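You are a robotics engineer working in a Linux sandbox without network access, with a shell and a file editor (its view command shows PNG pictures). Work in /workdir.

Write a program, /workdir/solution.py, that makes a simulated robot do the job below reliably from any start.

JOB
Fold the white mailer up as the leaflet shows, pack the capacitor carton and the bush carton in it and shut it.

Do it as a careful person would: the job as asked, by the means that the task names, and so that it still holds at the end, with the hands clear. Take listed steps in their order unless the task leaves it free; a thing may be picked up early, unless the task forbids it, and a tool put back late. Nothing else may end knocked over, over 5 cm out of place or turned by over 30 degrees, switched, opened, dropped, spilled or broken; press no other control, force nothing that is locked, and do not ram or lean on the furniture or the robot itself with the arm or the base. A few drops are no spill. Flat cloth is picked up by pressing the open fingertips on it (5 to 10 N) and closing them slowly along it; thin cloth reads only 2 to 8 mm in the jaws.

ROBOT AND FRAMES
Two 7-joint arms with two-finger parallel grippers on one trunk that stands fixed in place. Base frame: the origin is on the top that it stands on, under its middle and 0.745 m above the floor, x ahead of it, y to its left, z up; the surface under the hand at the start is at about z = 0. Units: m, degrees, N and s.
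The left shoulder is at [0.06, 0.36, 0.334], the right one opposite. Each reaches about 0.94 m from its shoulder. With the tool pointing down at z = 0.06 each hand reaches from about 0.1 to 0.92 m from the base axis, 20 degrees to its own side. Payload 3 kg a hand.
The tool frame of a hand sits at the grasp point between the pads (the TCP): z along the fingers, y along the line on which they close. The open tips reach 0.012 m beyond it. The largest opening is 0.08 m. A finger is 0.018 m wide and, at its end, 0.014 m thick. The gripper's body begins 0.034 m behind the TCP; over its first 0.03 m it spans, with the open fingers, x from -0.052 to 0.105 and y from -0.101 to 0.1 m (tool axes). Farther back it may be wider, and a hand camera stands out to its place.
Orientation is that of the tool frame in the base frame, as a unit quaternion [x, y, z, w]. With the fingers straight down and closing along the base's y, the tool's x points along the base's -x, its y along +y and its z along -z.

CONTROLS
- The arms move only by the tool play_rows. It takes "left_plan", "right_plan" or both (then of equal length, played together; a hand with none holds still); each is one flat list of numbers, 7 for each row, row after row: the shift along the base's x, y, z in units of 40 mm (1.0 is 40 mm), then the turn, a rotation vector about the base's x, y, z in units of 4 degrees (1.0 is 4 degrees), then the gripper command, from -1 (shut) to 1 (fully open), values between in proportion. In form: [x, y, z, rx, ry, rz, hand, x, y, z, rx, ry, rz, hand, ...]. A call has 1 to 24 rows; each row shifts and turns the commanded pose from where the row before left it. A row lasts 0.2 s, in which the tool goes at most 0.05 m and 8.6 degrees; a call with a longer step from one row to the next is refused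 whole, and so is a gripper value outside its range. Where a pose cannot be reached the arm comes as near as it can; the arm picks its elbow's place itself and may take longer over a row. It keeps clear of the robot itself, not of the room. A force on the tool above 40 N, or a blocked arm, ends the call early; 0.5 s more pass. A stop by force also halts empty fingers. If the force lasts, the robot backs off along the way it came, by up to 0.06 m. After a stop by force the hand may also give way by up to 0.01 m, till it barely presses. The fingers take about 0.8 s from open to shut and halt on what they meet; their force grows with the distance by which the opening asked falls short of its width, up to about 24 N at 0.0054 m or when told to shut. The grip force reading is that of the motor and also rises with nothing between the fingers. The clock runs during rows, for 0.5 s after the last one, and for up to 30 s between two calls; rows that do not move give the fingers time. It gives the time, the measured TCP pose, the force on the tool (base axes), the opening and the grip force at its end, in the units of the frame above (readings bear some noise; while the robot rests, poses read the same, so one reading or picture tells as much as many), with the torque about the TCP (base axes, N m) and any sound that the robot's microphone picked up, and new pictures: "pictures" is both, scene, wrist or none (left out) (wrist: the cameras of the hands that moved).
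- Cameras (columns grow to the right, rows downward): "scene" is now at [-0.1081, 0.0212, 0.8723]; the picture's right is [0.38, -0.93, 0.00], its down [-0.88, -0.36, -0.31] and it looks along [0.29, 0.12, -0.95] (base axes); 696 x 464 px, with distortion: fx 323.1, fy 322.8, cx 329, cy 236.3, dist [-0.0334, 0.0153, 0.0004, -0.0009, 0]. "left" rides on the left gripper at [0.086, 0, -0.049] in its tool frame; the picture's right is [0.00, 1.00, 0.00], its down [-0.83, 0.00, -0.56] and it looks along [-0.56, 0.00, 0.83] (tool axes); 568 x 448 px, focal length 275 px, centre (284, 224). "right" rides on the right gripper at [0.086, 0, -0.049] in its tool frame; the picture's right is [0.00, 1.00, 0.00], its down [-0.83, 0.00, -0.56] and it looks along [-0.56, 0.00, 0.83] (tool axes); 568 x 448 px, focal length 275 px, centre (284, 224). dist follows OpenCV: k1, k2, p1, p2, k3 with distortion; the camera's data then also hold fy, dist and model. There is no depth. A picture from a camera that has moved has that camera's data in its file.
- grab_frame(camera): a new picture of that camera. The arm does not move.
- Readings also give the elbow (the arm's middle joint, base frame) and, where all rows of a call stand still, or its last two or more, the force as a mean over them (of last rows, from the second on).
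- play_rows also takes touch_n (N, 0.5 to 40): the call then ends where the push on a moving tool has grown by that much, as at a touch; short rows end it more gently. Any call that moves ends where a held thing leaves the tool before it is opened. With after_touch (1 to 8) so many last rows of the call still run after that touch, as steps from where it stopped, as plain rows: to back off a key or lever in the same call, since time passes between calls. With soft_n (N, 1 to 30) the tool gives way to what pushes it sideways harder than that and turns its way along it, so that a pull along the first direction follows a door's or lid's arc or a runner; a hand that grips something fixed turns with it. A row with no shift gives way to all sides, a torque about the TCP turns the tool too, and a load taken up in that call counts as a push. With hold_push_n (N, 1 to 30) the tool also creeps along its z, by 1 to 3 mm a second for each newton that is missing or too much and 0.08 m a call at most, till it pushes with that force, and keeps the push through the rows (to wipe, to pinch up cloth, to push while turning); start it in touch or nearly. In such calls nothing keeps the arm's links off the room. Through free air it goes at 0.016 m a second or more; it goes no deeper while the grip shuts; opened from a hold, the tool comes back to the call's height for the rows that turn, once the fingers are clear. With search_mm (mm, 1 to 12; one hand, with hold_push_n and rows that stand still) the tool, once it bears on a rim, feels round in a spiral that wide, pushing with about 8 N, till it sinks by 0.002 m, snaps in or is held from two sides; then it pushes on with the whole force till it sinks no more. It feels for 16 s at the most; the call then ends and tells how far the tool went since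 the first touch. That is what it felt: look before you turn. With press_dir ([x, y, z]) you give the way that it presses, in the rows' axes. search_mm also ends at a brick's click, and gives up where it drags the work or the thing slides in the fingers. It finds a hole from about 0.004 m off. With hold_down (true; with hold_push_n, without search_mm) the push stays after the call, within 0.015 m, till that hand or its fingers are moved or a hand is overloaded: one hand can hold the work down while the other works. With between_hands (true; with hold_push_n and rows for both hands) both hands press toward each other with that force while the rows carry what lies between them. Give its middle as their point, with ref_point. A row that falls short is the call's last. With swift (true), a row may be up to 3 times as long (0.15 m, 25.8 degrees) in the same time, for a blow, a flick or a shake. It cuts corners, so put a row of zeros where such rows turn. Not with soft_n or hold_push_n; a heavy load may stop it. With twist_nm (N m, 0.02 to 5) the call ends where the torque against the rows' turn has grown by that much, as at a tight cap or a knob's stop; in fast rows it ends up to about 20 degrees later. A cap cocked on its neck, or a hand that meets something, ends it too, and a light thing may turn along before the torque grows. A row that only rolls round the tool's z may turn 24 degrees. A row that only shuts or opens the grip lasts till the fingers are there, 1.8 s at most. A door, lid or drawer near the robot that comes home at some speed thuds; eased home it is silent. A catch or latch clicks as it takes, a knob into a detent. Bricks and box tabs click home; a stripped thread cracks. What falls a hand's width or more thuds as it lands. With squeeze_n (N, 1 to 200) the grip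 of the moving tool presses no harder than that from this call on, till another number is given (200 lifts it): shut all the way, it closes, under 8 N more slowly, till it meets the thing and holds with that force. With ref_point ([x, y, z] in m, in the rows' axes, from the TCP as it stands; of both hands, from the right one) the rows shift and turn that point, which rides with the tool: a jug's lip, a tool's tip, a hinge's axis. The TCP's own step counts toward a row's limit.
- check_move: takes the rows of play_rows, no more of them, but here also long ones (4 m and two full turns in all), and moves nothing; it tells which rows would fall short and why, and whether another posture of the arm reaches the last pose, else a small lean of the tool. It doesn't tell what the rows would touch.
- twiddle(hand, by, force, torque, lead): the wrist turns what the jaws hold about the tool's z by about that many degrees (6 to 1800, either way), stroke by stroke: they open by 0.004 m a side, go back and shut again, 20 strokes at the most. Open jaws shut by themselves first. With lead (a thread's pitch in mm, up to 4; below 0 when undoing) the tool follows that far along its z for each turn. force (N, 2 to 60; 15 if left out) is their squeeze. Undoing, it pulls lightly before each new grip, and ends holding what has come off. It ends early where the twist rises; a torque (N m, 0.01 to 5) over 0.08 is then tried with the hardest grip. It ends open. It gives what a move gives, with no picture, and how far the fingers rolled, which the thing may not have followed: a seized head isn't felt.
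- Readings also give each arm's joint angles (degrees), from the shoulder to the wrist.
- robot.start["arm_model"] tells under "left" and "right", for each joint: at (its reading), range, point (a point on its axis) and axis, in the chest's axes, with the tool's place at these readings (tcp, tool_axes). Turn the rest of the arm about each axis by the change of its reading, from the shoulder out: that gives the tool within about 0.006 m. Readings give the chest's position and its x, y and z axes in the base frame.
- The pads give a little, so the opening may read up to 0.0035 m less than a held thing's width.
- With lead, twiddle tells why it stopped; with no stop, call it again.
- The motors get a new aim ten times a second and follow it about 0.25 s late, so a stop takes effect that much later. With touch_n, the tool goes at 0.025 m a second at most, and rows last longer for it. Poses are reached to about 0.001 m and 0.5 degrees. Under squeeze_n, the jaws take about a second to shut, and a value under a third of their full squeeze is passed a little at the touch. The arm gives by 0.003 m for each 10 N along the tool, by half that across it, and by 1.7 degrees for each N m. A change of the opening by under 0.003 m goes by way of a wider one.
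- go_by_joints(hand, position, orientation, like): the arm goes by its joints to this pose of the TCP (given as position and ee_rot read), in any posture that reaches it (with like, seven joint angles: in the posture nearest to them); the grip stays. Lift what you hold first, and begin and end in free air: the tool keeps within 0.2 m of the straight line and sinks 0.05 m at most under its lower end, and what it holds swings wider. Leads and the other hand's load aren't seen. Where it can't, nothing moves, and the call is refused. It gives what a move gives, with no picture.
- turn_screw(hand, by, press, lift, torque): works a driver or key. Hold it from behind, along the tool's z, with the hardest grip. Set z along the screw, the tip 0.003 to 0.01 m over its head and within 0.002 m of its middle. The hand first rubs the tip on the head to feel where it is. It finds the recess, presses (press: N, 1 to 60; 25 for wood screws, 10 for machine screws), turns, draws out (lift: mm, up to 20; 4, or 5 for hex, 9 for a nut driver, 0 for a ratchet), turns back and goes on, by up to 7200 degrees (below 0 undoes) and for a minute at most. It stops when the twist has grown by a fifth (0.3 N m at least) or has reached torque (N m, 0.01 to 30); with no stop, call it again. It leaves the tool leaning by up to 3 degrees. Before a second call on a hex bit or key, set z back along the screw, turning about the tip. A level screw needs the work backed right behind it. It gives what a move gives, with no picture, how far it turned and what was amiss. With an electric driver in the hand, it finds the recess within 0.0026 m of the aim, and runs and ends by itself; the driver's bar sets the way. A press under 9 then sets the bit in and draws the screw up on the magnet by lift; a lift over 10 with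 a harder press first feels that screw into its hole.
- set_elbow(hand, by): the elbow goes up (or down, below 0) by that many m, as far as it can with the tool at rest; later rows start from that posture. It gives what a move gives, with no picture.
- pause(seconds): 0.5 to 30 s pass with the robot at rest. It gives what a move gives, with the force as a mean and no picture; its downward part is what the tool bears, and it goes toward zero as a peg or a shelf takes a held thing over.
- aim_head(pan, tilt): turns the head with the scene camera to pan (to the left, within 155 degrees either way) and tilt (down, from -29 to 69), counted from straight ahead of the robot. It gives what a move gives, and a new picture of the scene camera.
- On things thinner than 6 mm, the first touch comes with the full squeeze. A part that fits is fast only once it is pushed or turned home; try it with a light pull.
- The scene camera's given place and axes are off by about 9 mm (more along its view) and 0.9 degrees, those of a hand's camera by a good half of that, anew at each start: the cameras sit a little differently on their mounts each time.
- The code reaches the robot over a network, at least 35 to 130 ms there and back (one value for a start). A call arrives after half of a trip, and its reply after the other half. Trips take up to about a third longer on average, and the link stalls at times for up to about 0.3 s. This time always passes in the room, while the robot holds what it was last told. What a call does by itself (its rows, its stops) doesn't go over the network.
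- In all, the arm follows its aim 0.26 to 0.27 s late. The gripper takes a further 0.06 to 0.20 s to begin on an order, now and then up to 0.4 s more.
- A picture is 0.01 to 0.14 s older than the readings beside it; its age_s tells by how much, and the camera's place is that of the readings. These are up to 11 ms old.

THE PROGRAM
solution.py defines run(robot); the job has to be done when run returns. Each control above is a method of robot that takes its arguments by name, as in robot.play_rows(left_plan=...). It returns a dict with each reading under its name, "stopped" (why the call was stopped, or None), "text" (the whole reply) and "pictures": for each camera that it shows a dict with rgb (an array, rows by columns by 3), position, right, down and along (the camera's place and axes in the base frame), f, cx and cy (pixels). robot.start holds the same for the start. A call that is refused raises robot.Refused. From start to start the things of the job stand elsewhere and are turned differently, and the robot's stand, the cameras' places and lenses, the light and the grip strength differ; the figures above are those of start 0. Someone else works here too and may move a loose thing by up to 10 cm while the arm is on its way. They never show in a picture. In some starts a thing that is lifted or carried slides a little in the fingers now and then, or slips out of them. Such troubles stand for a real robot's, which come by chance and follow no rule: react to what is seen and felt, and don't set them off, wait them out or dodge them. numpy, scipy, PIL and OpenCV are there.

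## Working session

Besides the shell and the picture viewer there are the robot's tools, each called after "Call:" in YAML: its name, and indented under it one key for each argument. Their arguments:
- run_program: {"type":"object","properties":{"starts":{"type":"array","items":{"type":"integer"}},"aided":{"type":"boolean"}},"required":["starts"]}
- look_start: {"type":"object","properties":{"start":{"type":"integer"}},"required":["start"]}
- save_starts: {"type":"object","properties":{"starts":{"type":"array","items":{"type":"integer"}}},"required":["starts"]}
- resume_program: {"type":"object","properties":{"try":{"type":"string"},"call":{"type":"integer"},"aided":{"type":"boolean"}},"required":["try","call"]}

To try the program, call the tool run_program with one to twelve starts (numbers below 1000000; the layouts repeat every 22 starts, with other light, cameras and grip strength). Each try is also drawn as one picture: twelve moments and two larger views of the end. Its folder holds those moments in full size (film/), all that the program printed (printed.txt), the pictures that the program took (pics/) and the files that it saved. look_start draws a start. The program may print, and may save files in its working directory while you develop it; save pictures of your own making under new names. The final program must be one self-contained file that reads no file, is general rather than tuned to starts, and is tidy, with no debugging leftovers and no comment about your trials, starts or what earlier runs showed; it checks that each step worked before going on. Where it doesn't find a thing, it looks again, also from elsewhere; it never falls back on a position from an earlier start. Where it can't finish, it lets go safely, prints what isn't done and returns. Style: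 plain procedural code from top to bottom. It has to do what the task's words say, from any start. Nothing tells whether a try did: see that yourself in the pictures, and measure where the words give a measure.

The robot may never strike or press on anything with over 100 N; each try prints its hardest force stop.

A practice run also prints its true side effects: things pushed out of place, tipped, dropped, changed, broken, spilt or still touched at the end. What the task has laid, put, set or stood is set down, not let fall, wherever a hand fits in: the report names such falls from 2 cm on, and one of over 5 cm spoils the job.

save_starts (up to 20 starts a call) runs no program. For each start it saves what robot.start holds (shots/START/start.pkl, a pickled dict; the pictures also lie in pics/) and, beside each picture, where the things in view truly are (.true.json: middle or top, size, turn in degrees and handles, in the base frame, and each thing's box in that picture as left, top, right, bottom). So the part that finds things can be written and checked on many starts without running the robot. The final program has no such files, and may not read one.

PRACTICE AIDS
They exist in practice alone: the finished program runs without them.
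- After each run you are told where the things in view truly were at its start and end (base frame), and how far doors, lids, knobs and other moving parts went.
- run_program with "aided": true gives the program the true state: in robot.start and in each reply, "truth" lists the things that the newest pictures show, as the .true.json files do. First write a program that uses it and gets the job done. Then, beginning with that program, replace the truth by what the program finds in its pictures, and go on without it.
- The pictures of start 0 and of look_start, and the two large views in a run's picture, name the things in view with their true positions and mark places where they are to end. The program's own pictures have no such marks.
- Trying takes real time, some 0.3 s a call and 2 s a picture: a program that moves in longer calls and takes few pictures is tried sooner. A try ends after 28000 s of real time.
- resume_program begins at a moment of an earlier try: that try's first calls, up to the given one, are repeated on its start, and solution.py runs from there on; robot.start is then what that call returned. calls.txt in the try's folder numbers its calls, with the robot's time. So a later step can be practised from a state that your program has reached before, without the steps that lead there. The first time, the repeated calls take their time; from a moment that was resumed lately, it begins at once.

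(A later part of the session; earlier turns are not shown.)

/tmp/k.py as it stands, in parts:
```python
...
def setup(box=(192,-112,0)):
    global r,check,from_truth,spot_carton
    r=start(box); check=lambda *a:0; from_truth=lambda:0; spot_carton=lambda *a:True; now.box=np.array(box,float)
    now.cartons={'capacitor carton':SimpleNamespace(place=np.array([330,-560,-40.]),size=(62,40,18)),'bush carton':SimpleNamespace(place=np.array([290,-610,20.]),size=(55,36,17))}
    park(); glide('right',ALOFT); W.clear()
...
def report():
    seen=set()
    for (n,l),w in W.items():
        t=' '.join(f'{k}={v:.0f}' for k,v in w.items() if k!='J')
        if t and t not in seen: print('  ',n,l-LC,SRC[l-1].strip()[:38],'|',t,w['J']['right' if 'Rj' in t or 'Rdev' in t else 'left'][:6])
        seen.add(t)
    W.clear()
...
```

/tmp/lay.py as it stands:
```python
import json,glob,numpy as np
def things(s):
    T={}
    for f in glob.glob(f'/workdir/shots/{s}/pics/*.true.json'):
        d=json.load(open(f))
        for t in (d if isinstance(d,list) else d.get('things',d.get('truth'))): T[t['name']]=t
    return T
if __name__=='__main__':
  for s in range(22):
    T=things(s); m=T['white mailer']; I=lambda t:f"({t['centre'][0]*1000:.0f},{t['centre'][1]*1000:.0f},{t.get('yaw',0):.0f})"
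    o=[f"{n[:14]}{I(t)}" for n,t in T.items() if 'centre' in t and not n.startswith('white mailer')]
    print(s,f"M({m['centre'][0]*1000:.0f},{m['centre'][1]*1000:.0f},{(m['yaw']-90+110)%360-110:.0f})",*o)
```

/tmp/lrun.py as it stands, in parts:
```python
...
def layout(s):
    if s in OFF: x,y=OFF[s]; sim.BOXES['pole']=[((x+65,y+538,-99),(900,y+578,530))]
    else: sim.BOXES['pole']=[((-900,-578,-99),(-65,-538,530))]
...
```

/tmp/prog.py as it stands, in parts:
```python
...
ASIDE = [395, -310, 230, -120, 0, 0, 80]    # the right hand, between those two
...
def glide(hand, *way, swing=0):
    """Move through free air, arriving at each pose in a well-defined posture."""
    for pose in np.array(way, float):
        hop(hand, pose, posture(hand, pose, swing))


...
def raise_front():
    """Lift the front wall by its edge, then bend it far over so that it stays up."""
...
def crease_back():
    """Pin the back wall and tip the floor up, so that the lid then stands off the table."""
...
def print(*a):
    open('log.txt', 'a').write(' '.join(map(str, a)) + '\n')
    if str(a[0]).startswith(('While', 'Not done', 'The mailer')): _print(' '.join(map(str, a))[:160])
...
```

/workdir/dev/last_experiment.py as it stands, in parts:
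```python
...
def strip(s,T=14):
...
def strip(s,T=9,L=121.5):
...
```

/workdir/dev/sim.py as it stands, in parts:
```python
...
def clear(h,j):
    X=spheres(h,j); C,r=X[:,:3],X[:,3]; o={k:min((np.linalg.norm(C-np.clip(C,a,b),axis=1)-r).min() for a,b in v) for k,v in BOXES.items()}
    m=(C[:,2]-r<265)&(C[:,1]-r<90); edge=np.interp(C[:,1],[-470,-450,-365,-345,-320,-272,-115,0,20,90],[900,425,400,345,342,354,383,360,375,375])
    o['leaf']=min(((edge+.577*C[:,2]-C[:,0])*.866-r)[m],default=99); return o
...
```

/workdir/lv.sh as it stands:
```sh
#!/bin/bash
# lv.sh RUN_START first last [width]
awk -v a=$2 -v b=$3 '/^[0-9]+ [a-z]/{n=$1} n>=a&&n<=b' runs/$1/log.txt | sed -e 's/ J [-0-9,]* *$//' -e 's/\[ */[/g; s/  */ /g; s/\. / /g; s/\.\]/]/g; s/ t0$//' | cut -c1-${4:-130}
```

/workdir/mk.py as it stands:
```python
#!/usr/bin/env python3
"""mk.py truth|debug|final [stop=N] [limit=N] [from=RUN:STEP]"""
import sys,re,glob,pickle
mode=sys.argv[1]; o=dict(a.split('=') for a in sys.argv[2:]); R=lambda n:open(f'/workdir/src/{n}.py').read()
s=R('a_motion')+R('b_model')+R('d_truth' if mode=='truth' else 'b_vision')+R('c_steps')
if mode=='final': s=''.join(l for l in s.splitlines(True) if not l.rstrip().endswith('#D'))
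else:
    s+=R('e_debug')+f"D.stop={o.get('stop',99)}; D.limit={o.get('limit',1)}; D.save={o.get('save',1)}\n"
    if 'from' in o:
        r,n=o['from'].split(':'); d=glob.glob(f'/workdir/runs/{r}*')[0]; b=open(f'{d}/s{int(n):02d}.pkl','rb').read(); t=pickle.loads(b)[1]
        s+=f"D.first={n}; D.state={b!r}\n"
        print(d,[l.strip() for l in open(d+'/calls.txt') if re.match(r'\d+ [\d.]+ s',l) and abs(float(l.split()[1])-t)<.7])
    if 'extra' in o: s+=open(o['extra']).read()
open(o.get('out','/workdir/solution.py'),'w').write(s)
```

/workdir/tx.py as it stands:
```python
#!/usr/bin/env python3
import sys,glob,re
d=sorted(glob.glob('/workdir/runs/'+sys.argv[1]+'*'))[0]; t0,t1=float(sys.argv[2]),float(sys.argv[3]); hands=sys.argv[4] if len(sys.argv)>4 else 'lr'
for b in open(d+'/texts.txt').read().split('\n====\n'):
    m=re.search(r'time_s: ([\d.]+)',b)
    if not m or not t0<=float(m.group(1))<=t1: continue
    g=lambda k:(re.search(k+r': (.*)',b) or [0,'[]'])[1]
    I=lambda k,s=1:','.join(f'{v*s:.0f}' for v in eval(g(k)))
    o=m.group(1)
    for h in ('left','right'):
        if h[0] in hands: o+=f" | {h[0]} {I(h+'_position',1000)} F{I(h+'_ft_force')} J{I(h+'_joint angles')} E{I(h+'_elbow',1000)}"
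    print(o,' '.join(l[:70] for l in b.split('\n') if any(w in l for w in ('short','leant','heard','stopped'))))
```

```bash
cd /workdir && cat > /tmp/q.py <<'E'
import re,glob,numpy as np
for d in sorted(glob.glob('/workdir/runs/12[78]_*')):
    L=open(d+'/log.txt').read().split('\n')
    for i,l in enumerate(L):
        if 'slot (' in l:
            t=float(l.split('[')[1].strip(' ]').split()[2]); E=lambda l:np.array(re.search(r'e\[(.*?)\]',l).group(1).split(),float)
            R=np.array([[np.cos(np.radians(t)),np.sin(np.radians(t))],[-np.sin(np.radians(t)),np.cos(np.radians(t))]])
            nx=[k for k in L[i+1:i+6] if k.startswith('  slot l')]
            try: print(d[14:],l[8:15],round(t),'first',np.round(R@E(L[i-1])[:2],1),E(L[i-1])[2],'second',np.round(R@E(L[i+1])[:2],1),nx[0].split('@')[0][8:] if nx else '')
            except Exception: pass
E
python3 /tmp/q.py; grep -n "CHECK" runs/128_start{9,17,4}/texts.txt | cut -c1-330 | awk 'NR%7==1' | head -24
```

```text
127_start2 (1, 1)  34 first [0.8 0.2] -0.6 second [-0.8  2.4]  1,86,6 F 1,-1,3 w31  
127_start25 (1, 1)  72 first [-0.1 -1.5] 0.3 second [-0.8  0.5]  -0,87,6 F 1,0,4 w31  
127_start27 (1, 1)  69 first [ 0.2 -0.3] 0.0 second [-1.   1.7]  -1,86,6 F 1,-0,4 w31  
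127_start30 (1, 1)  9 first [1.2 0.2] -0.6 second [0.3 2.4]  -1,85,6 F 0,-1,6 w31  
127_start38 (1, 1)  104 first [-0.8 -0.7] -0.1 second [-1.1  2.1]  0,86,6 F -1,0,7 w31  
127_start4 (1, 1)  181 first [-0.2 -0.2] 0.3 second [0.6 3.2] 
127_start4 (1, 1)  178 first [-0.3 -0.8] -0.5 second [0.9 2.3] 
127_start4 (1, 1)  171 first [-0.1 -0.3] -0.4 second [0.4 3. ]  0,86,10 F -0,0,0 w0  
127_start4 (1, 1)  171 first [-0.2  0.1] -0.4 second [0.5 3.2]  1,87,10 F 0,-0,0 w0  
127_start43 (1, 1)  56 first [ 0.4 -1.3] -0.3 second [-0.8  1.5]  -0,86,6 F 1,0,4 w31  
127_start6 (1, 1)  55 first [-0.1 -0.3] 0.2 second [-1.5  1. ]  -0,87,6 F -0,0,4 w31  
127_start7 (1, -1) -10 first [ 1.4 -0.1] -0.5 second [-0.4  0.1]  1,76,6 F 0,-0,3 w32  
128_start10 (1, 1)  26 first [1.  0.3] 0.2 second [-0.7  2.7]  0,87,6 F -0,-0,0 w31  
128_start13 (1, -1) -29 first [0.5 0.5] 0.4 second [-0.6  0.4]  0,75,6 F -0,0,3 w31  
128_start15 (1, 1)  -24 first [1.4 0.8] -0.1 second [-0.  2.]  0,87,6 F -0,0,3 w31  
128_start18 (1, -1) -12 first [1.2 0.8] -0.4 second [-0.4 -0.3]  0,74,6 F -0,-0,3 w31  
128_start19 (1, 1)  42 first [ 0.6 -0. ] -0.4 second [-1.1  2.2]  0,86,6 F 0,1,4 w31  
128_start22 (1, 1)  20 first [1.5 0.3] 0.2 second [-0.1  2.5]  -0,86,6 F -0,0,4 w31  
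128_start25 (1, 1)  72 first [-0.  -1.3] 0.1 second [-1.6  0.3]  -1,86,8 F -2,0,9 w0  
128_start25 (1, 1)  71 first [ 0.3 -0.4] -0.1 second [-1.   1.3]  -0,86,6 F 1,1,5 w31  
128_start30 (1, 1)  9 first [1.  0.6] -0.6 second [-0.5  2.1]  -0,86,6 F -1,1,6 w31  
128_start4 (1, 1)  153 first [ 0.  -0.7] 0.0 second [0.4 2.8]  0,87,8 F 1,-1,9 w0  
128_start4 (1, 1)  124 first [-0.4 -0.7] -0.3 second [-0.4  2.9]  -0,86,8 F 1,0,9 w0  
128_start4 (1, 1)  116 first [-0.4 -0.4] 0.0 second [-0.1  3. ]  -1,86,8 F 2,-1,9 w0  
128_start4 (1, 1)  116 first [-0.  -0.1] -0.1 second [0.1 3.1]  -0,86,8 F 2,-1,9 w0  
128_start4 (1, 1)  116 first [ 0.  -0.1] 0.5 second [0.2 2.9]  -1,86,8 F 2,-1,9 w0  
128_start45 (1, 1)  33 first [ 1.5 -0.2] -0.4 second [1.1 1.9]  -0,86,8 F -0,-0,7 w0  
128_start45 (1, 1)  33 first [ 0.6 -0.6] -0.2 second [0.2 2. ]  -0,86,8 F 0,-1,7 w0  
128_start45 (1, 1)  33 first [ 1.5 -0.4] 0.2 second [0.8 1.5]  0,85,8 F 0,-1,7 w0  
128_start45 (1, 1)  33 first [ 1.5 -0.8] -0.1 second [0.9 1.4]  -0,86,6 F 0,0,4 w31  
runs/128_start9/texts.txt:484:CHECK [199. -25.  -5.  90.  -0. -35.  41.] left hand would fall short: row 1, 2 (row 1: the arm would meet the other arm; short by 0.035 m and 20.0 degrees; another posture of the arm reaches the last pose)
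runs/128_start9/texts.txt:498:CHECK [ 202. -231.   -5.   92.    1.  -35.   41.] left hand would fall short: row 1, 2, 3, 4, 5 (row 1: the arm would meet the other arm; short by 0.094 m and 39.0 degrees; no clear posture reaches the last pose from here; it does with the tool turned by [-30.0, -1.0, 0.0] degrees about the base axe
runs/128_start9/texts.txt:512:CHECK [ 203. -330.   -5.  -88.   -1.   35.   41.] left hand would fall short: row 1, 2, 3 (row 1: the arm would meet the other arm; short by 0.043 m and 42.0 degrees; no clear posture reaches the last pose from here)
runs/128_start9/texts.txt:841:CHECK [ 202. -187.   -5.   92.    2.  -35.   41.] left hand would fall short: row 1, 2, 3, 4, 5, 6 (row 1: the arm would meet the other arm; short by 0.094 m and 39.0 degrees; another posture of the arm reaches the last pose)
runs/128_start9/texts.txt:855:CHECK [ 203. -287.   -5.  -88.   -2.   35.   41.] left hand would fall short: row 1, 2, 3, 4 (row 1: the arm would meet the other arm; short by 0.043 m and 42.0 degrees; no clear posture reaches the last pose from here; it does with the tool turned by [-15.0, -1.0, 0.0] degrees about the base axes)
runs/128_start9/texts.txt:1186:CHECK [ 199. -187.   -5.   90.   -0.  -35.   41.] left hand would fall short: row 1, 2, 3, 4, 5, 6, 7 (row 1: the arm would meet the other arm; short by 0.094 m and 39.0 degrees; another posture of the arm reaches the last pose)
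runs/128_start9/texts.txt:1200:CHECK [ 203. -243.   -5.  -88.   -2.   35.   41.] left hand would fall short: row 1, 2, 3, 4, 5 (row 1: the arm would meet the other arm; short by 0.043 m and 42.0 degrees; another posture of the arm reaches the last pose)
runs/128_start9/texts.txt:1531:CHECK [ 196. -157.   -5.   92.    2.  -35.   41.] left hand would fall short: row 1, 2 (row 1: the arm would meet the other arm; short by 0.034 m and 19.0 degrees; another posture of the arm reaches the last pose)
runs/128_start9/texts.txt:1545:CHECK [ 203. -199.   -5.  -88.   -2.   35.   41.] left hand would fall short: row 1, 2, 3, 4, 5, 6 (row 1: the arm would meet the other arm; short by 0.043 m and 42.0 degrees; another posture of the arm reaches the last pose)
runs/128_start17/texts.txt:490:CHECK [178. -75.  -5. 119.  17. -31.  41.] left hand would fall short: row 1, 2 (row 1: the arm would meet the robot's body; short by 0.008 m and 5.0 degrees; another posture of the arm reaches the last pose)
runs/128_start17/texts.txt:504:CHECK [ 259. -256.   -5.  119.   17.  -31.   41.] left hand would fall short: row 1, 2, 3 (row 1: the arm is stretched; short by 0.033 m and 22.0 degrees; another posture of the arm reaches the last pose)
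runs/128_start17/texts.txt:518:CHECK [ 269. -305.   -5.  -61.  -17.   31.   41.] left hand would fall short: row 1, 2, 3 (row 1: the arm would meet the robot's body; short by 0.003 m and 3.0 degrees; another posture of the arm reaches the last pose)
runs/128_start17/texts.txt:845:CHECK [ 215. -187.   -5.   90.    0.  -35.   41.] left hand would fall short: row 1, 2, 3 (row 1: the arm is stretched; short by 0.033 m and 22.0 degrees; another posture of the arm reaches the last pose)
runs/128_start17/texts.txt:859:CHECK [ 237. -196.   -5.  -76.   -9.   34.   41.] left hand would fall short: row 1, 2, 3, 5 (row 1: the arm would meet the robot's body; short by 0.003 m and 3.0 degrees; another posture of the arm reaches the last pose)
runs/128_start17/texts.txt:1190:CHECK [173. -36.  -5. 119.  17. -31.  41.] left hand would fall short: row 1, 2 (row 1: the arm would meet the robot's body; short by 0.007 m and 4.0 degrees; another posture of the arm reaches the last pose)
runs/128_start17/texts.txt:1204:CHECK [ 255. -217.   -5.  119.   17.  -31.   41.] left hand would fall short: row 1, 2, 3 (row 1: the arm is stretched; short by 0.033 m and 22.0 degrees; another posture of the arm reaches the last pose)
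runs/128_start17/texts.txt:1218:CHECK [ 265. -266.   -5.  -61.  -17.   31.   41.] left hand would fall short: row 1, 2, 3 (row 1: the arm would meet the robot's body; short by 0.003 m and 3.0 degrees; another posture of the arm reaches the last pose)
runs/128_start17/texts.txt:1549:CHECK [ 186. -153.   -5.  119.   17.  -31.   41.] left hand would fall short: row 1, 2 (row 1: the arm would meet the robot's body; short by 0.007 m and 4.0 degrees; another posture of the arm reaches the last pose)
runs/128_start17/texts.txt:1563:CHECK [ 215. -199.   -5.  -90.   -0.   35.   41.] left hand would fall short: row 1, 2, 3, 5 (row 1: the arm would meet the robot's body; short by 0.003 m and 3.0 degrees; another posture of the arm reaches the last pose)
runs/128_start4/texts.txt:796:CHECK [ 289. -609.   34. -138.   -0.   -0.   60.] every row is in reach
runs/128_start4/texts.txt:1603:CHECK [130. -70.  -5. -34. -29.  20.  41.] left hand would fall short: row 1, 2, 3, 4, 5, 6, 7, 8, 9, 10, 11, 12 (row 1: the arm would meet the other arm; short by 0.063 m and 25.0 degrees; no clear posture reaches the last pose from here; it does with the tool turned by [8.0, 12.0, 0.0] degrees ab
runs/128_start4/texts.txt:1617:CHECK [ 102. -179.   -5.   63.  -16.  -31.   41.] left hand would fall short: row 1, 2, 3, 4, 5 (row 1: the arm would meet the other arm; short by 0.063 m and 25.0 degrees; no clear posture reaches the last pose from here; it does with the tool turned by [-27.0, -6.0, -12.0] degrees about the base 
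runs/128_start4/texts.txt:1631:CHECK [ 264. -161.   -5.  -34.  -29.   20.   41.] left hand would fall short: row 2, 3, 4, 5 (row 2: the arm would meet the robot's body; short by 0.022 m and 0.0 degrees; another posture of the arm reaches the last pose)
runs/128_start4/texts.txt:1645:CHECK [174. -34.  -5.  63. -16. -31.  41.] left hand would fall short: row 2, 3, 4, 5 (row 2: the arm would meet the robot's body; short by 0.022 m and 0.0 degrees; another posture of the arm reaches the last pose)
```

```bash
cd /workdir && ./mk.py truth out=/tmp/prog.py && cat > /tmp/k4.py <<'E'
import sys; sys.argv=sys.argv[:1]
exec(open('/tmp/k.py').read())
place_blank=lambda:0
for box,l in (((192,-112,0),0),((176,-110,0),0),((215,-112,0),7)):
    layout(l); setup(box); glide('right',ASIDE); W.clear(); print(box); raise_front(); crease_back(); report()
E
python3 /tmp/k4.py | cut -c1-190; ./lv.sh 128_start22 5 6 150 | head -20; grep -h "MOVED\|^5 \|^6 \|^7 " runs/127_start{19,22,43,6}/log.txt runs/124_start{0,19}/log.txt | cut -c1-120
```

```text
(192, -112, 0)
   look_from_front 198 glide('left', at(135, 50, 110, 0, 0, 8 | Lleaf=-4 [23, 14, 32, 142, -8, 19]
   lift_by_edge 204 go(hand, raised(on_edge(0, 4), 70), ra | Lleaf=-20 [37, 31, 16, 140, -17, 0]
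   lift_by_edge 205 go(hand, raised(on_edge(0, 4), .2), st | Lleaf=-23 [38, 32, 15, 139, -18, -1]
   lift_by_edge 206 go(hand, raised(on_edge(0, -6), .2), s | Lleaf=-22 [40, 31, 15, 140, -17, -1]
   lift_by_edge 208 go(hand, *[raised(on_edge(angle, -6),  | Lleaf=-13 gap:bul/wri=15 [19, 26, 38, 144, -11, 9]
   raise_front 231 glide('left', outside(60), swing=25) | gap:bul/wri=11 Lleaf=-6 [49, 20, 4, 137, 30, 32]
   raise_front 233 go('left', on_face(45, 9.5), on_face(6 | Lleaf=-18 [41, 25, 13, 133, 37, 46]
   raise_front 234 go('left', on_face(105, 2.5), on_face( | Ltable=8 [38, 28, 17, 133, 39, 48]
   raise_front 237 go('left', on_face(105, 2.5), on_face( | Ltable=14 [48, 18, 5, 137, 29, 33]
   crease_back 255 go('left', on_wall(0, 102), step=1.2,  | gap:blo/blo=14 [49, 28, 11, 143, -26, 3]
   crease_back 257 go('left', *[on_wall(angle, np.interp( | gap:blo/blo=12 [3, 29, 56, 142, 0, 28]
   crease_back 269 settle('right', -60) | Rj4=1 [29, 15, -17, 168, -62, -5]
(176, -110, 0)
   pin_floor 191 press_down(at(-38, 22, 0, -180, 4, gap | Rpost=-5 [54, -47, 0, 158, 0, 69]
   lift_by_edge 204 go(hand, raised(on_edge(0, 4), 70), ra | Rpost=-5 Lleaf=-6 [39, 30, 15, 141, -20, -1]
   lift_by_edge 205 go(hand, raised(on_edge(0, 4), .2), st | Lleaf=-9 Rpost=-5 [40, 31, 14, 141, -20, -2]
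   lift_by_edge 206 go(hand, raised(on_edge(0, -6), .2), s | Lleaf=-8 Rpost=-5 [42, 31, 14, 142, -20, -3]
   raise_front 231 glide('left', outside(60), swing=25) | Rpost=-5 gap:bul/wri=13 [49, 19, 5, 139, 31, 31]
   raise_front 232 go('left', outside(24)) | Rpost=-5 Lleaf=-8 [49, 25, 7, 137, 34, 27]
   raise_front 233 go('left', on_face(45, 9.5), on_face(6 | Lleaf=-5 Rpost=-5 [41, 24, 14, 135, 38, 45]
   raise_front 234 go('left', on_face(105, 2.5), on_face( | Rpost=-5 Ltable=8 [38, 27, 18, 135, 41, 47]
   raise_front 236 wait(25) | Ltable=8 Rpost=-5 [38, 27, 18, 135, 41, 47]
   raise_front 237 go('left', on_face(105, 2.5), on_face( | Ltable=14 Rpost=-5 [48, 17, 6, 139, 30, 32]
   crease_back 250 go('right', raised(now.aim['right'], 1 | Rpost=-4 [22, 13, 35, 144, -8, 19]
   crease_back 251 press_down(at(-66, 20, 0, -180, 4, gap | Rpost=0 [22, 13, 35, 144, -8, 19]
   crease_back 255 go('left', on_wall(0, 102), step=1.2,  | Rpost=0 gap:blo/blo=14 [50, 28, 10, 145, -29, 2]
   crease_back 257 go('left', *[on_wall(angle, np.interp( | gap:blo/blo=12 Rpost=0 [1, 30, 59, 144, -3, 27]
   crease_back 264 go('right', changed(now.aim['right'],  | Rpost=1 [58, -24, 0, 158, 0, 46]
   crease_back 269 settle('right', -60) | Rj4=1 [29, 15, -17, 168, -62, -5]
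(215, -112, 0)
   look_from_front 198 glide('left', at(135, 50, 110, 0, 0, 8 | Lleaf=-24 [24, 15, 29, 140, -7, 21]
   lift_by_edge 204 go(hand, raised(on_edge(0, 4), 70), ra | Lleaf=-40 gap:bul/wri=12 Lpole=14 [35, 32, 17, 138, -14, 2]
   lift_by_edge 205 go(hand, raised(on_edge(0, 4), .2), st | Lpole=12 Lleaf=-43 [35, 33, 16, 137, -14, 1]
   lift_by_edge 206 go(hand, raised(on_edge(0, -6), .2), s | Lpole=12 Lleaf=-42 gap:bul/wri=15 [37, 32, 16, 138, -14, 0]
   lift_by_edge 208 go(hand, *[raised(on_edge(angle, -6),  | gap:bul/wri=6 Lleaf=-33 Lpole=13 [18, 27, 36, 142, -7, 11]
   lift_by_edge 210 go(hand, on_edge(70, 15), step=5) | gap:bul/wri=7 [14, 24, 40, 142, -5, 14]
   raise_front 231 glide('left', outside(60), swing=25) | gap:bul/wri=8 Lleaf=-25 [48, 21, 3, 134, 29, 34]
   raise_front 232 go('left', outside(24)) | Lleaf=-42 [47, 27, 4, 132, 31, 30]
   raise_front 233 go('left', on_face(45, 9.5), on_face(6 | Lleaf=-38 [40, 26, 11, 130, 35, 48]
   raise_front 234 go('left', on_face(105, 2.5), on_face( | Lleaf=-18 Ltable=8 [37, 29, 16, 130, 37, 50]
   raise_front 236 wait(25) | Lleaf=-10 Ltable=8 [37, 29, 16, 130, 37, 50]
   raise_front 237 go('left', on_face(105, 2.5), on_face( | Lleaf=-19 Ltable=14 [47, 20, 4, 134, 28, 35]
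   crease_back 253 go('left', on_wall(0, 138, 30), on_wal | Lleaf=-14 [40, 30, 14, 139, -21, 7]
   crease_back 254 go('left', on_wall(0, 110), step=4) | Lleaf=-12 [45, 29, 12, 141, -22, 5]
   crease_back 255 go('left', on_wall(0, 102), step=1.2,  | gap:blo/blo=14 [46, 29, 12, 142, -22, 4]
   crease_back 257 go('left', *[on_wall(angle, np.interp( | gap:blo/blo=12 gap:bul/wri=8 Lpole=13 [5, 28, 52, 140, 4, 31]
   crease_back 260 go('left', on_wall(35, 106), on_wall(2 | gap:bul/wri=9 [29, 25, 28, 142, -14, 13]
   crease_back 269 settle('right', -60) | Rj4=2 [29, 15, -17, 168, -62, -5]
5 raising the front wall t 166.9 box [191.5 -113.7 -0 ]
 v25l m0.90/619 e[1.2 1 -0.2] p0
 v26l m0.89/515 e[0.4 2.3 -0.2] p1
 press r -38,23,3 F -4,-4,30 w79 @191,-114,0
 v27l m0.88/526 e[1.9 0.9 -0.2] p2
 push l 118,37,4 F 8,0,0 w0 @191,-113,0
 lifted l 83,37,55 F 8,0,8 w0 F=64 @191,-113,0
 !! ['stopped in row 2 (left hand): the force on the tool passed its limit at 40 N (the readings are from after the stop); the commanded pose is now t
While raising the front wall: stopped in row 2 (left hand): the force on the tool passed its limit at 40 N (the readings are from after the stop); the
 TROUBLE l 127,79,38 F -0,-0,-1 w0 F=30 @191,-114,0
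 TROUBLE r -39,24,4 F -1,-0,1 w80 @191,-114,0
 MOVED mailer leaflet [0.495, -0.199, 0.133] [0.502, -0.199, 0.133]
5 raising the front wall t 228.3 box [192.9 -113.1 -0.2]
 hop refused left [273 -83 130 45 0 0 80] [64 9 0 139 0 32 -71] it found no way there; nothing moved
 !! ['left hand out of reach, approached as far as the arm can: row 3 (row 3: the arm would meet the other arm; short by 0.027 m and 5.0 degrees)', 's
While raising the front wall: stopped in row 3 (right hand): the force on the tool passed its limit at 47 N (the readings are from after the stop) (ha
 TROUBLE l 80,64,158 F 1,1,2 w80 @191,-114,0
 TROUBLE r 141,-46,213 F -1,-0,0 w80 @191,-114,0
 hop refused right [334 -157 210 -55 0 -1 80] [37 -27 -1 164 1 43 -90] it found no way there; nothing moved
5 raising the front wall t 239.2 box [192.9 -113.1 -0.2]
5 raising the front wall t 147.7 box [ 214.9 -112.4   -0.3]
6 creasing the back wall t 225.9 box [ 214.9 -113.2   -0.3]
7 raising the back wall t 266.2 box [ 292.7 -108.6   -0.4]
5 raising the front wall t 163.0 box [ 194.3 -113.5   -0.2]
6 creasing the back wall t 242.4 box [ 195.3 -112.7    0.1]
7 raising the back wall t 283.6 box [ 292.5 -115.1   -1.4]
```

```bash
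cd /workdir && python3 -c "
import sys; sys.path.insert(0,'/tmp')
from lay import *
for s in (0,3,4,5): print(things(s)['mailer leaflet'])
"; grep -n "stopped in row 2 (left" -A12 runs/128_start22/texts.txt | head -30 | cut -c1-400; ls runs/128_start22 runs/128_start22/film | tr '\n' ' '
```

```text
{'name': 'mailer leaflet', 'centre': [0.495, -0.199, 0.133], 'size': [0.42, 0.193, 0.265], 'yaw': -80.0, 'tilt': 0, 'foot_top_z': [0.0, 0.265], 'box': [0, 62, 85, 206]}
{'name': 'mailer leaflet', 'centre': [0.519, -0.118, 0.133], 'size': [0.42, 0.193, 0.265], 'yaw': -93.0, 'tilt': 0, 'foot_top_z': [0.0, 0.265], 'box': [0, 0, 131, 113]}
{'name': 'mailer leaflet', 'centre': [0.519, -0.132, 0.133], 'size': [0.42, 0.193, 0.265], 'yaw': -108.0, 'tilt': 0, 'foot_top_z': [0.0, 0.265], 'box': [0, 123, 110, 334]}
{'name': 'mailer leaflet', 'centre': [0.483, -0.14, 0.133], 'size': [0.42, 0.193, 0.265], 'yaw': -103.0, 'tilt': 0, 'foot_top_z': [0.0, 0.265], 'box': [0, 188, 50, 297]}
2900:stopped in row 2 (left hand): the force on the tool passed its limit at 40 N (the readings are from after the stop); the commanded pose is now the measured one
2901-====
2902-time_s: 210.6
2903-left_position: [0.3232, -0.034, 0.0501]
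2904-left_ee_rot: [0.877, 0.453, -0.155, -0.022]
2905-left_ft_force: [-0.4, -0.1, 0.5]
2906-left_mean force: [0.03, -0.15, 0.01]
2907-left_wrist_torque: [0.0, 0.0, 0.01]
2908-left_width: 0.0201
2909-left_finger_force: 0.1
2910-left_joint angles: [46.3, 22.9, 7.2, 135.9, 29.4, 30.4, -99.0]
2911-left_elbow: [0.1926, 0.2096, 0.5925]
2912-right_position: [0.1546, -0.0891, 0.0159]
runs/128_start22: calls.txt film film.png log.txt pics printed.txt s00.pkl s01.pkl s02.pkl s03.pkl s04.pkl s05.pkl solution.py texts.txt v001.pkl v002.pkl v003.pkl v004.pkl v005.pkl v006.pkl v007.pkl v008.pkl v009.pkl v010.pkl v011.pkl v012.pkl v013.pkl v014.pkl v015.pkl v016.pkl v017.pkl v018.pkl v019.pkl v020.pkl v021.pkl v022.pkl v023.pkl v024.pkl v025.pkl v026.pkl v027.pkl  runs/128_start22/film: 00_0s.png 01_12s.png 02_28s.png 03_45s.png 04_71s.png 05_87s.png 06_111s.png 07_134s.png 08_167s.png 09_187s.png 10_232s.png 11_261s.png 
```

```bash
cd /workdir && ./tx.py 128_start22 194 211 l | cut -c1-170; echo; grep "^5 " runs/128_start19/log.txt | head -1; grep -h "push l\|lifted l" runs/128_start{19,25,30,45,13,15}/log.txt | grep "push l 11\|lifted l 8" | cut -c1-80
```

```text
195.7 | l 317,-74,22 F0,1,0 J37,31,16,140,-19,0,-111 E232,202,565 
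197.5 | l 317,-74,16 F-1,-0,2 J39,32,15,139,-19,-1,-111 E231,197,560 
200.1 | l 311,-74,16 F8,0,0 J39,32,15,140,-19,-2,-110 E226,198,562 
203.5 | l 278,-74,66 F8,0,8 J17,26,39,144,-13,10,-116 E233,253,591 
205.1 | l 282,-75,84 F-0,0,0 J13,24,43,144,-11,12,-117 E230,264,593 
206.5 | l 302,-54,75 F0,1,-0 J26,21,30,141,15,21,-113 E203,243,604 
207.9 | l 324,-33,67 F-1,0,0 J47,20,6,137,29,32,-98 E184,221,601 
209.0 | l 324,-34,50 F-0,0,-1 J46,23,7,136,29,30,-99 E193,210,592 stopped in row 2 (left hand): the force on the tool passed its limit a
210.6 | l 323,-34,50 F-0,-0,0 J46,23,7,136,29,30,-99 E193,210,592 

5 raising the front wall t 173.8 box [ 192.2 -113.7   -0.1]
  push l 118,37,4 F 10,-0,-0 w0  @191,-114,0 t0 J 39,32,15,140,-19,-1,-110 
  lifted l 84,36,55 F 9,4,9 w0 F=65 @191,-114,0 t0 J 17,26,38,144,-13,10,-115 
  push l 119,37,4 F 10,2,1 w0  @194,-112,0 t0 J 39,32,14,140,-20,-1,-109 
  lifted l 84,36,55 F 7,1,9 w0 F=65 @194,-112,0 t0 J 17,26,38,144,-14,10,-115 
  push l 119,37,4 F 9,-2,0 w0  @211,-113,0 t0 J 37,32,15,138,-18,0,-113 
  lifted l 84,37,55 F 7,2,7 w0 F=66 @211,-113,0 t0 J 18,27,37,142,-9,11,-120 
  push l 118,37,4 F 8,1,0 w0  @216,-114,0 t0 J 36,33,16,138,-17,1,-114 
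  lifted l 83,37,55 F 7,0,7 w0 F=64 @216,-113,0 t0 J 17,27,37,141,-10,11,-120 
  push l 119,37,4 F 13,1,-1 w0  @214,-112,0 t0 J 36,33,16,138,-17,0,-114 
  lifted l 82,37,55 F 7,2,8 w0 F=68 @214,-112,0 t0 J 17,27,38,142,-10,11,-120 
  push l 118,37,4 F 11,-0,1 w0  @214,-114,0 t0 J 36,33,16,138,-18,1,-114 
  lifted l 84,37,55 F 8,5,8 w0 F=64 @214,-114,0 t0 J 18,27,37,141,-9,12,-121 
```

```bash
cd /workdir && for d in runs/12[78]_*; do grep -B2 "gripped" $d/log.txt | awk -v d=${d#runs/} '/ v[0-9]+ (capa|bush)/{e=$0; sub(/ e .*/,"",e); sub(/.*h1[78]/,"",e)} /gripped/{a=$0; sub(/ r .* J/," J",a); print d,e,a}'; done | cut -c1-120; ./lv.sh 128_start18 14 15 220 | head -14; grep -n "CHECK" runs/128_start18/texts.txt | tail -12 | head -4 | cut -c1-200
```

```text
127_start19  [143. 161. 112.]   gripped -68 0 J 81,31,0,130,0,20,-32 
127_start19  [ 40. 155. 186.]   gripped 4 0 J 50,38,36,128,-50,28,-58 
127_start19  [ 89. 154. 180.]   gripped 0 0 J 77,30,8,132,-13,19,-84 
127_start19  [ 92. 156. 176.]   gripped -4 0 J 77,30,8,131,-12,19,-81 
127_start19  [ 94. 159. 170.]   gripped -10 0 J 78,31,7,131,-11,19,-76 
127_start22  [169. 208. 232.]   gripped -38 0 J 76,36,3,118,-4,25,-60 
127_start22  [ 33. 220. 314.]   gripped -55 30 J 54,46,41,128,41,-11,-88 
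127_start25  [188. 127. 136.]   gripped -44 0 J 66,29,8,134,-12,17,-52 
127_start25  [ 97. 123.  58.]   gripped -120 0 J 70,29,12,136,-21,17,40 
127_start27  [142. 207.  48.]   gripped -42 0 J 79,36,2,120,-4,25,-54 
127_start27  [ 14. 196. 278.]   gripped -82 12 J 51,43,36,124,-71,21,47 
127_start27  [110. 198. 322.]   gripped -38 0 J 80,34,4,123,-5,23,-54 
127_start27  [185. 187.  92.]   gripped -88 0 J 80,35,-3,122,4,24,-17 
127_start38  [ 61. 181. 144.]   gripped -36 12 J 74,33,14,131,13,11,-71 
127_start38  [234. 177. 132.]   gripped -48 0 J 68,35,3,122,-5,24,-56 
127_start38  [140. 195.  86.]   gripped -94 0 J 86,35,-4,122,6,24,-9 
127_start4  [213. 153. 290.]   gripped -70 0 J 75,32,-2,128,2,20,-38 
127_start4  [170. 247. 290.]   gripped -70 12 J 75,39,5,117,13,14,-44 
127_start43  [119. 203. 240.]   gripped -32 0 J 80,35,3,121,-4,24,-62 
127_start43  [ 20. 171.  48.]   gripped -128 0 J 50,41,38,125,-52,32,77 
127_start43  [184. 187. 282.]   gripped -76 0 J 80,34,-2,122,4,23,-30 
127_start43  [ 96. 174.  40.]   gripped -50 0 J 83,32,3,128,-4,20,-41 
127_start43  [187. 189.  -6.]   gripped -6 0 J 69,35,7,122,-10,23,-90 
127_start6  [132. 205.  10.]   gripped -80 0 J 85,36,-3,120,4,25,-20 
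127_start6  [ 23. 168. 154.]   gripped -116 0 J 54,40,35,125,-48,29,62 
127_start6  [190. 189. 324.]   gripped -36 0 J 74,35,3,122,-4,24,-64 
127_start6  [ 52. 168. 146.]   gripped -34 0 J 63,35,24,128,-35,24,-30 
127_start7  [ 284. -655.  166.]   gripped -194 0 J -53,19,-0,158,-3,3,-36 
127_start7  [ 132. -669.   44.]   gripped -136 0 J -156,-73,111,159,103,67,-178 
128_start13  [ 146. -564.   86.]   gripped -274 -15 s0 g64 J -162,-35,116,167,82,43,-32 
128_start13  [ 201. -681.  188.]   gripped -172 0 s0 g64 J -66,18,0,162,2,0,-76 
128_start13  [ 279. -519.  220.]   gripped -138 0 s0 g60 J -132,-33,124,164,97,27,-144 
128_start15  [ 312. -474.   36.]   gripped -144 0 s0 g64 J -124,-32,126,163,96,26,-127 
128_start15  [ 212. -675.  172.]   gripped -188 0 s0 g60 J -65,18,0,162,0,1,-57 
128_start19  [144. 159. 112.]   gripped -68 0 s0 g60 J 81,31,-0,130,0,20,-32 
128_start19  [ 96. 192. 188.]   gripped -82 0 s0 g80 J 88,34,-1,124,2,22,-13 
128_start22  [168. 207. 232.]   gripped -38 0 s0 g79 J 77,36,2,118,-2,25,-61 
128_start22  [ 33. 220. 312.]   gripped -48 22 s19 g64 J 67,38,26,129,32,1,-79 
128_start25  [187. 127. 136.]   gripped -44 0 s0 g60 J 72,29,3,134,-4,17,-57 
128_start25  [ 96. 122.  58.]   gripped -122 0 s0 g64 J 68,29,14,136,-24,17,45 
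128_start25  [ 197. -682.   24.]   gripped -156 0 s0 g64 J -66,18,-0,162,3,0,-93 
128_start25  [ 317. -663.   42.]   gripped -138 0 s0 g60 J -50,21,-0,154,-1,6,-91 
128_start30  [ 312. -526.  208.]   gripped -152 0 s0 g64 J -33,15,-1,169,-1,-5,-61 
128_start30  [ 312. -661.  180.]   gripped -180 0 s0 g60 J -49,20,-1,155,1,5,-51 
128_start30  [ 303. -661.  176.]   gripped -184 0 s0 g60 J -50,20,-0,155,2,5,-48 
128_start4  [214. 153. 288.]   gripped -70 0 s0 g60 J 75,32,-1,128,2,20,-38 
128_start4  [170. 247. 290.]   gripped -68 0 s0 g64 J 81,40,-1,110,1,30,-34 
128_start45  [ 134. -584.  306.]   gripped -234 0 s-19 g64 J -155,-43,118,166,103,38,-82 
128_start45  [ 284. -613.   42.]   gripped -140 0 s0 g64 J -47,17,0,164,4,-0,-91 
128_start45  [ 172. -709.   12.]   gripped -168 0 s0 g60 J -71,18,-0,159,5,3,-88 
14 packing the capacitor carton t 667.9 box [198.7 32.7 16 ]
 v42l m0.65/335 e[0.9 1.1 0.3] p4
 held l 57,41,46 F -0,0,-1 w3 @239,-56,-50 t1
 v43r m0.75/375 e[0.9 -0.2 -0.7] p1
 v44 capa 0.00 h18 None e None
 v45 capa 0.82 h18 [172 -612 188] e [0 -1 0]
 !! ["right hand out of reach, approached as far as the arm can: row 4 (row 4: the arm would meet the robot's body; short by 0.009 m and 2.0 degrees)"]
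While packing the capacitor carton: out of reach
 TROUBLE l -134,106,330 F 0,0,0 w80 @240,-56,-49
 TROUBLE r 385,-413,74 F 0,-0,1 w64 @240,-56,-49
14 packing the capacitor carton t 728.5 box [240.9 -56.2 -49.7]
 v46r m0.75/373 e[1 -0.3 -0.6] p1
 v47 capa 0.00 h18 None e None
 v47 capa 0.00 h40 None e None
511:CHECK [ 231. -117.   -5.   78.   -7.  -34.   41.] left hand would fall short: row 1, 2 (row 1: the arm would meet the other arm; short by 0.03 m and 16.0 degrees; another posture of the arm reache
513:CHECK [ 231. -162.   -5.   78.   -7.  -34.   41.] left hand would fall short: row 1, 2 (row 1: the arm would meet the other arm; short by 0.03 m and 16.0 degrees; another posture of the arm reache
515:CHECK [ 212. -187.   -5.   90.   -0.  -35.   41.] left hand would fall short: row 1, 2, 3, 4, 5, 6, 7 (row 1: the arm would meet the other arm; short by 0.102 m and 32.0 degrees; another posture o
517:CHECK [ 196. -185.   -5.   78.   -7.  -34.   41.] left hand would fall short: row 1, 2, 3, 4, 5, 6 (row 1: the arm would meet the other arm; short by 0.102 m and 32.0 degrees; no clear posture rea
```

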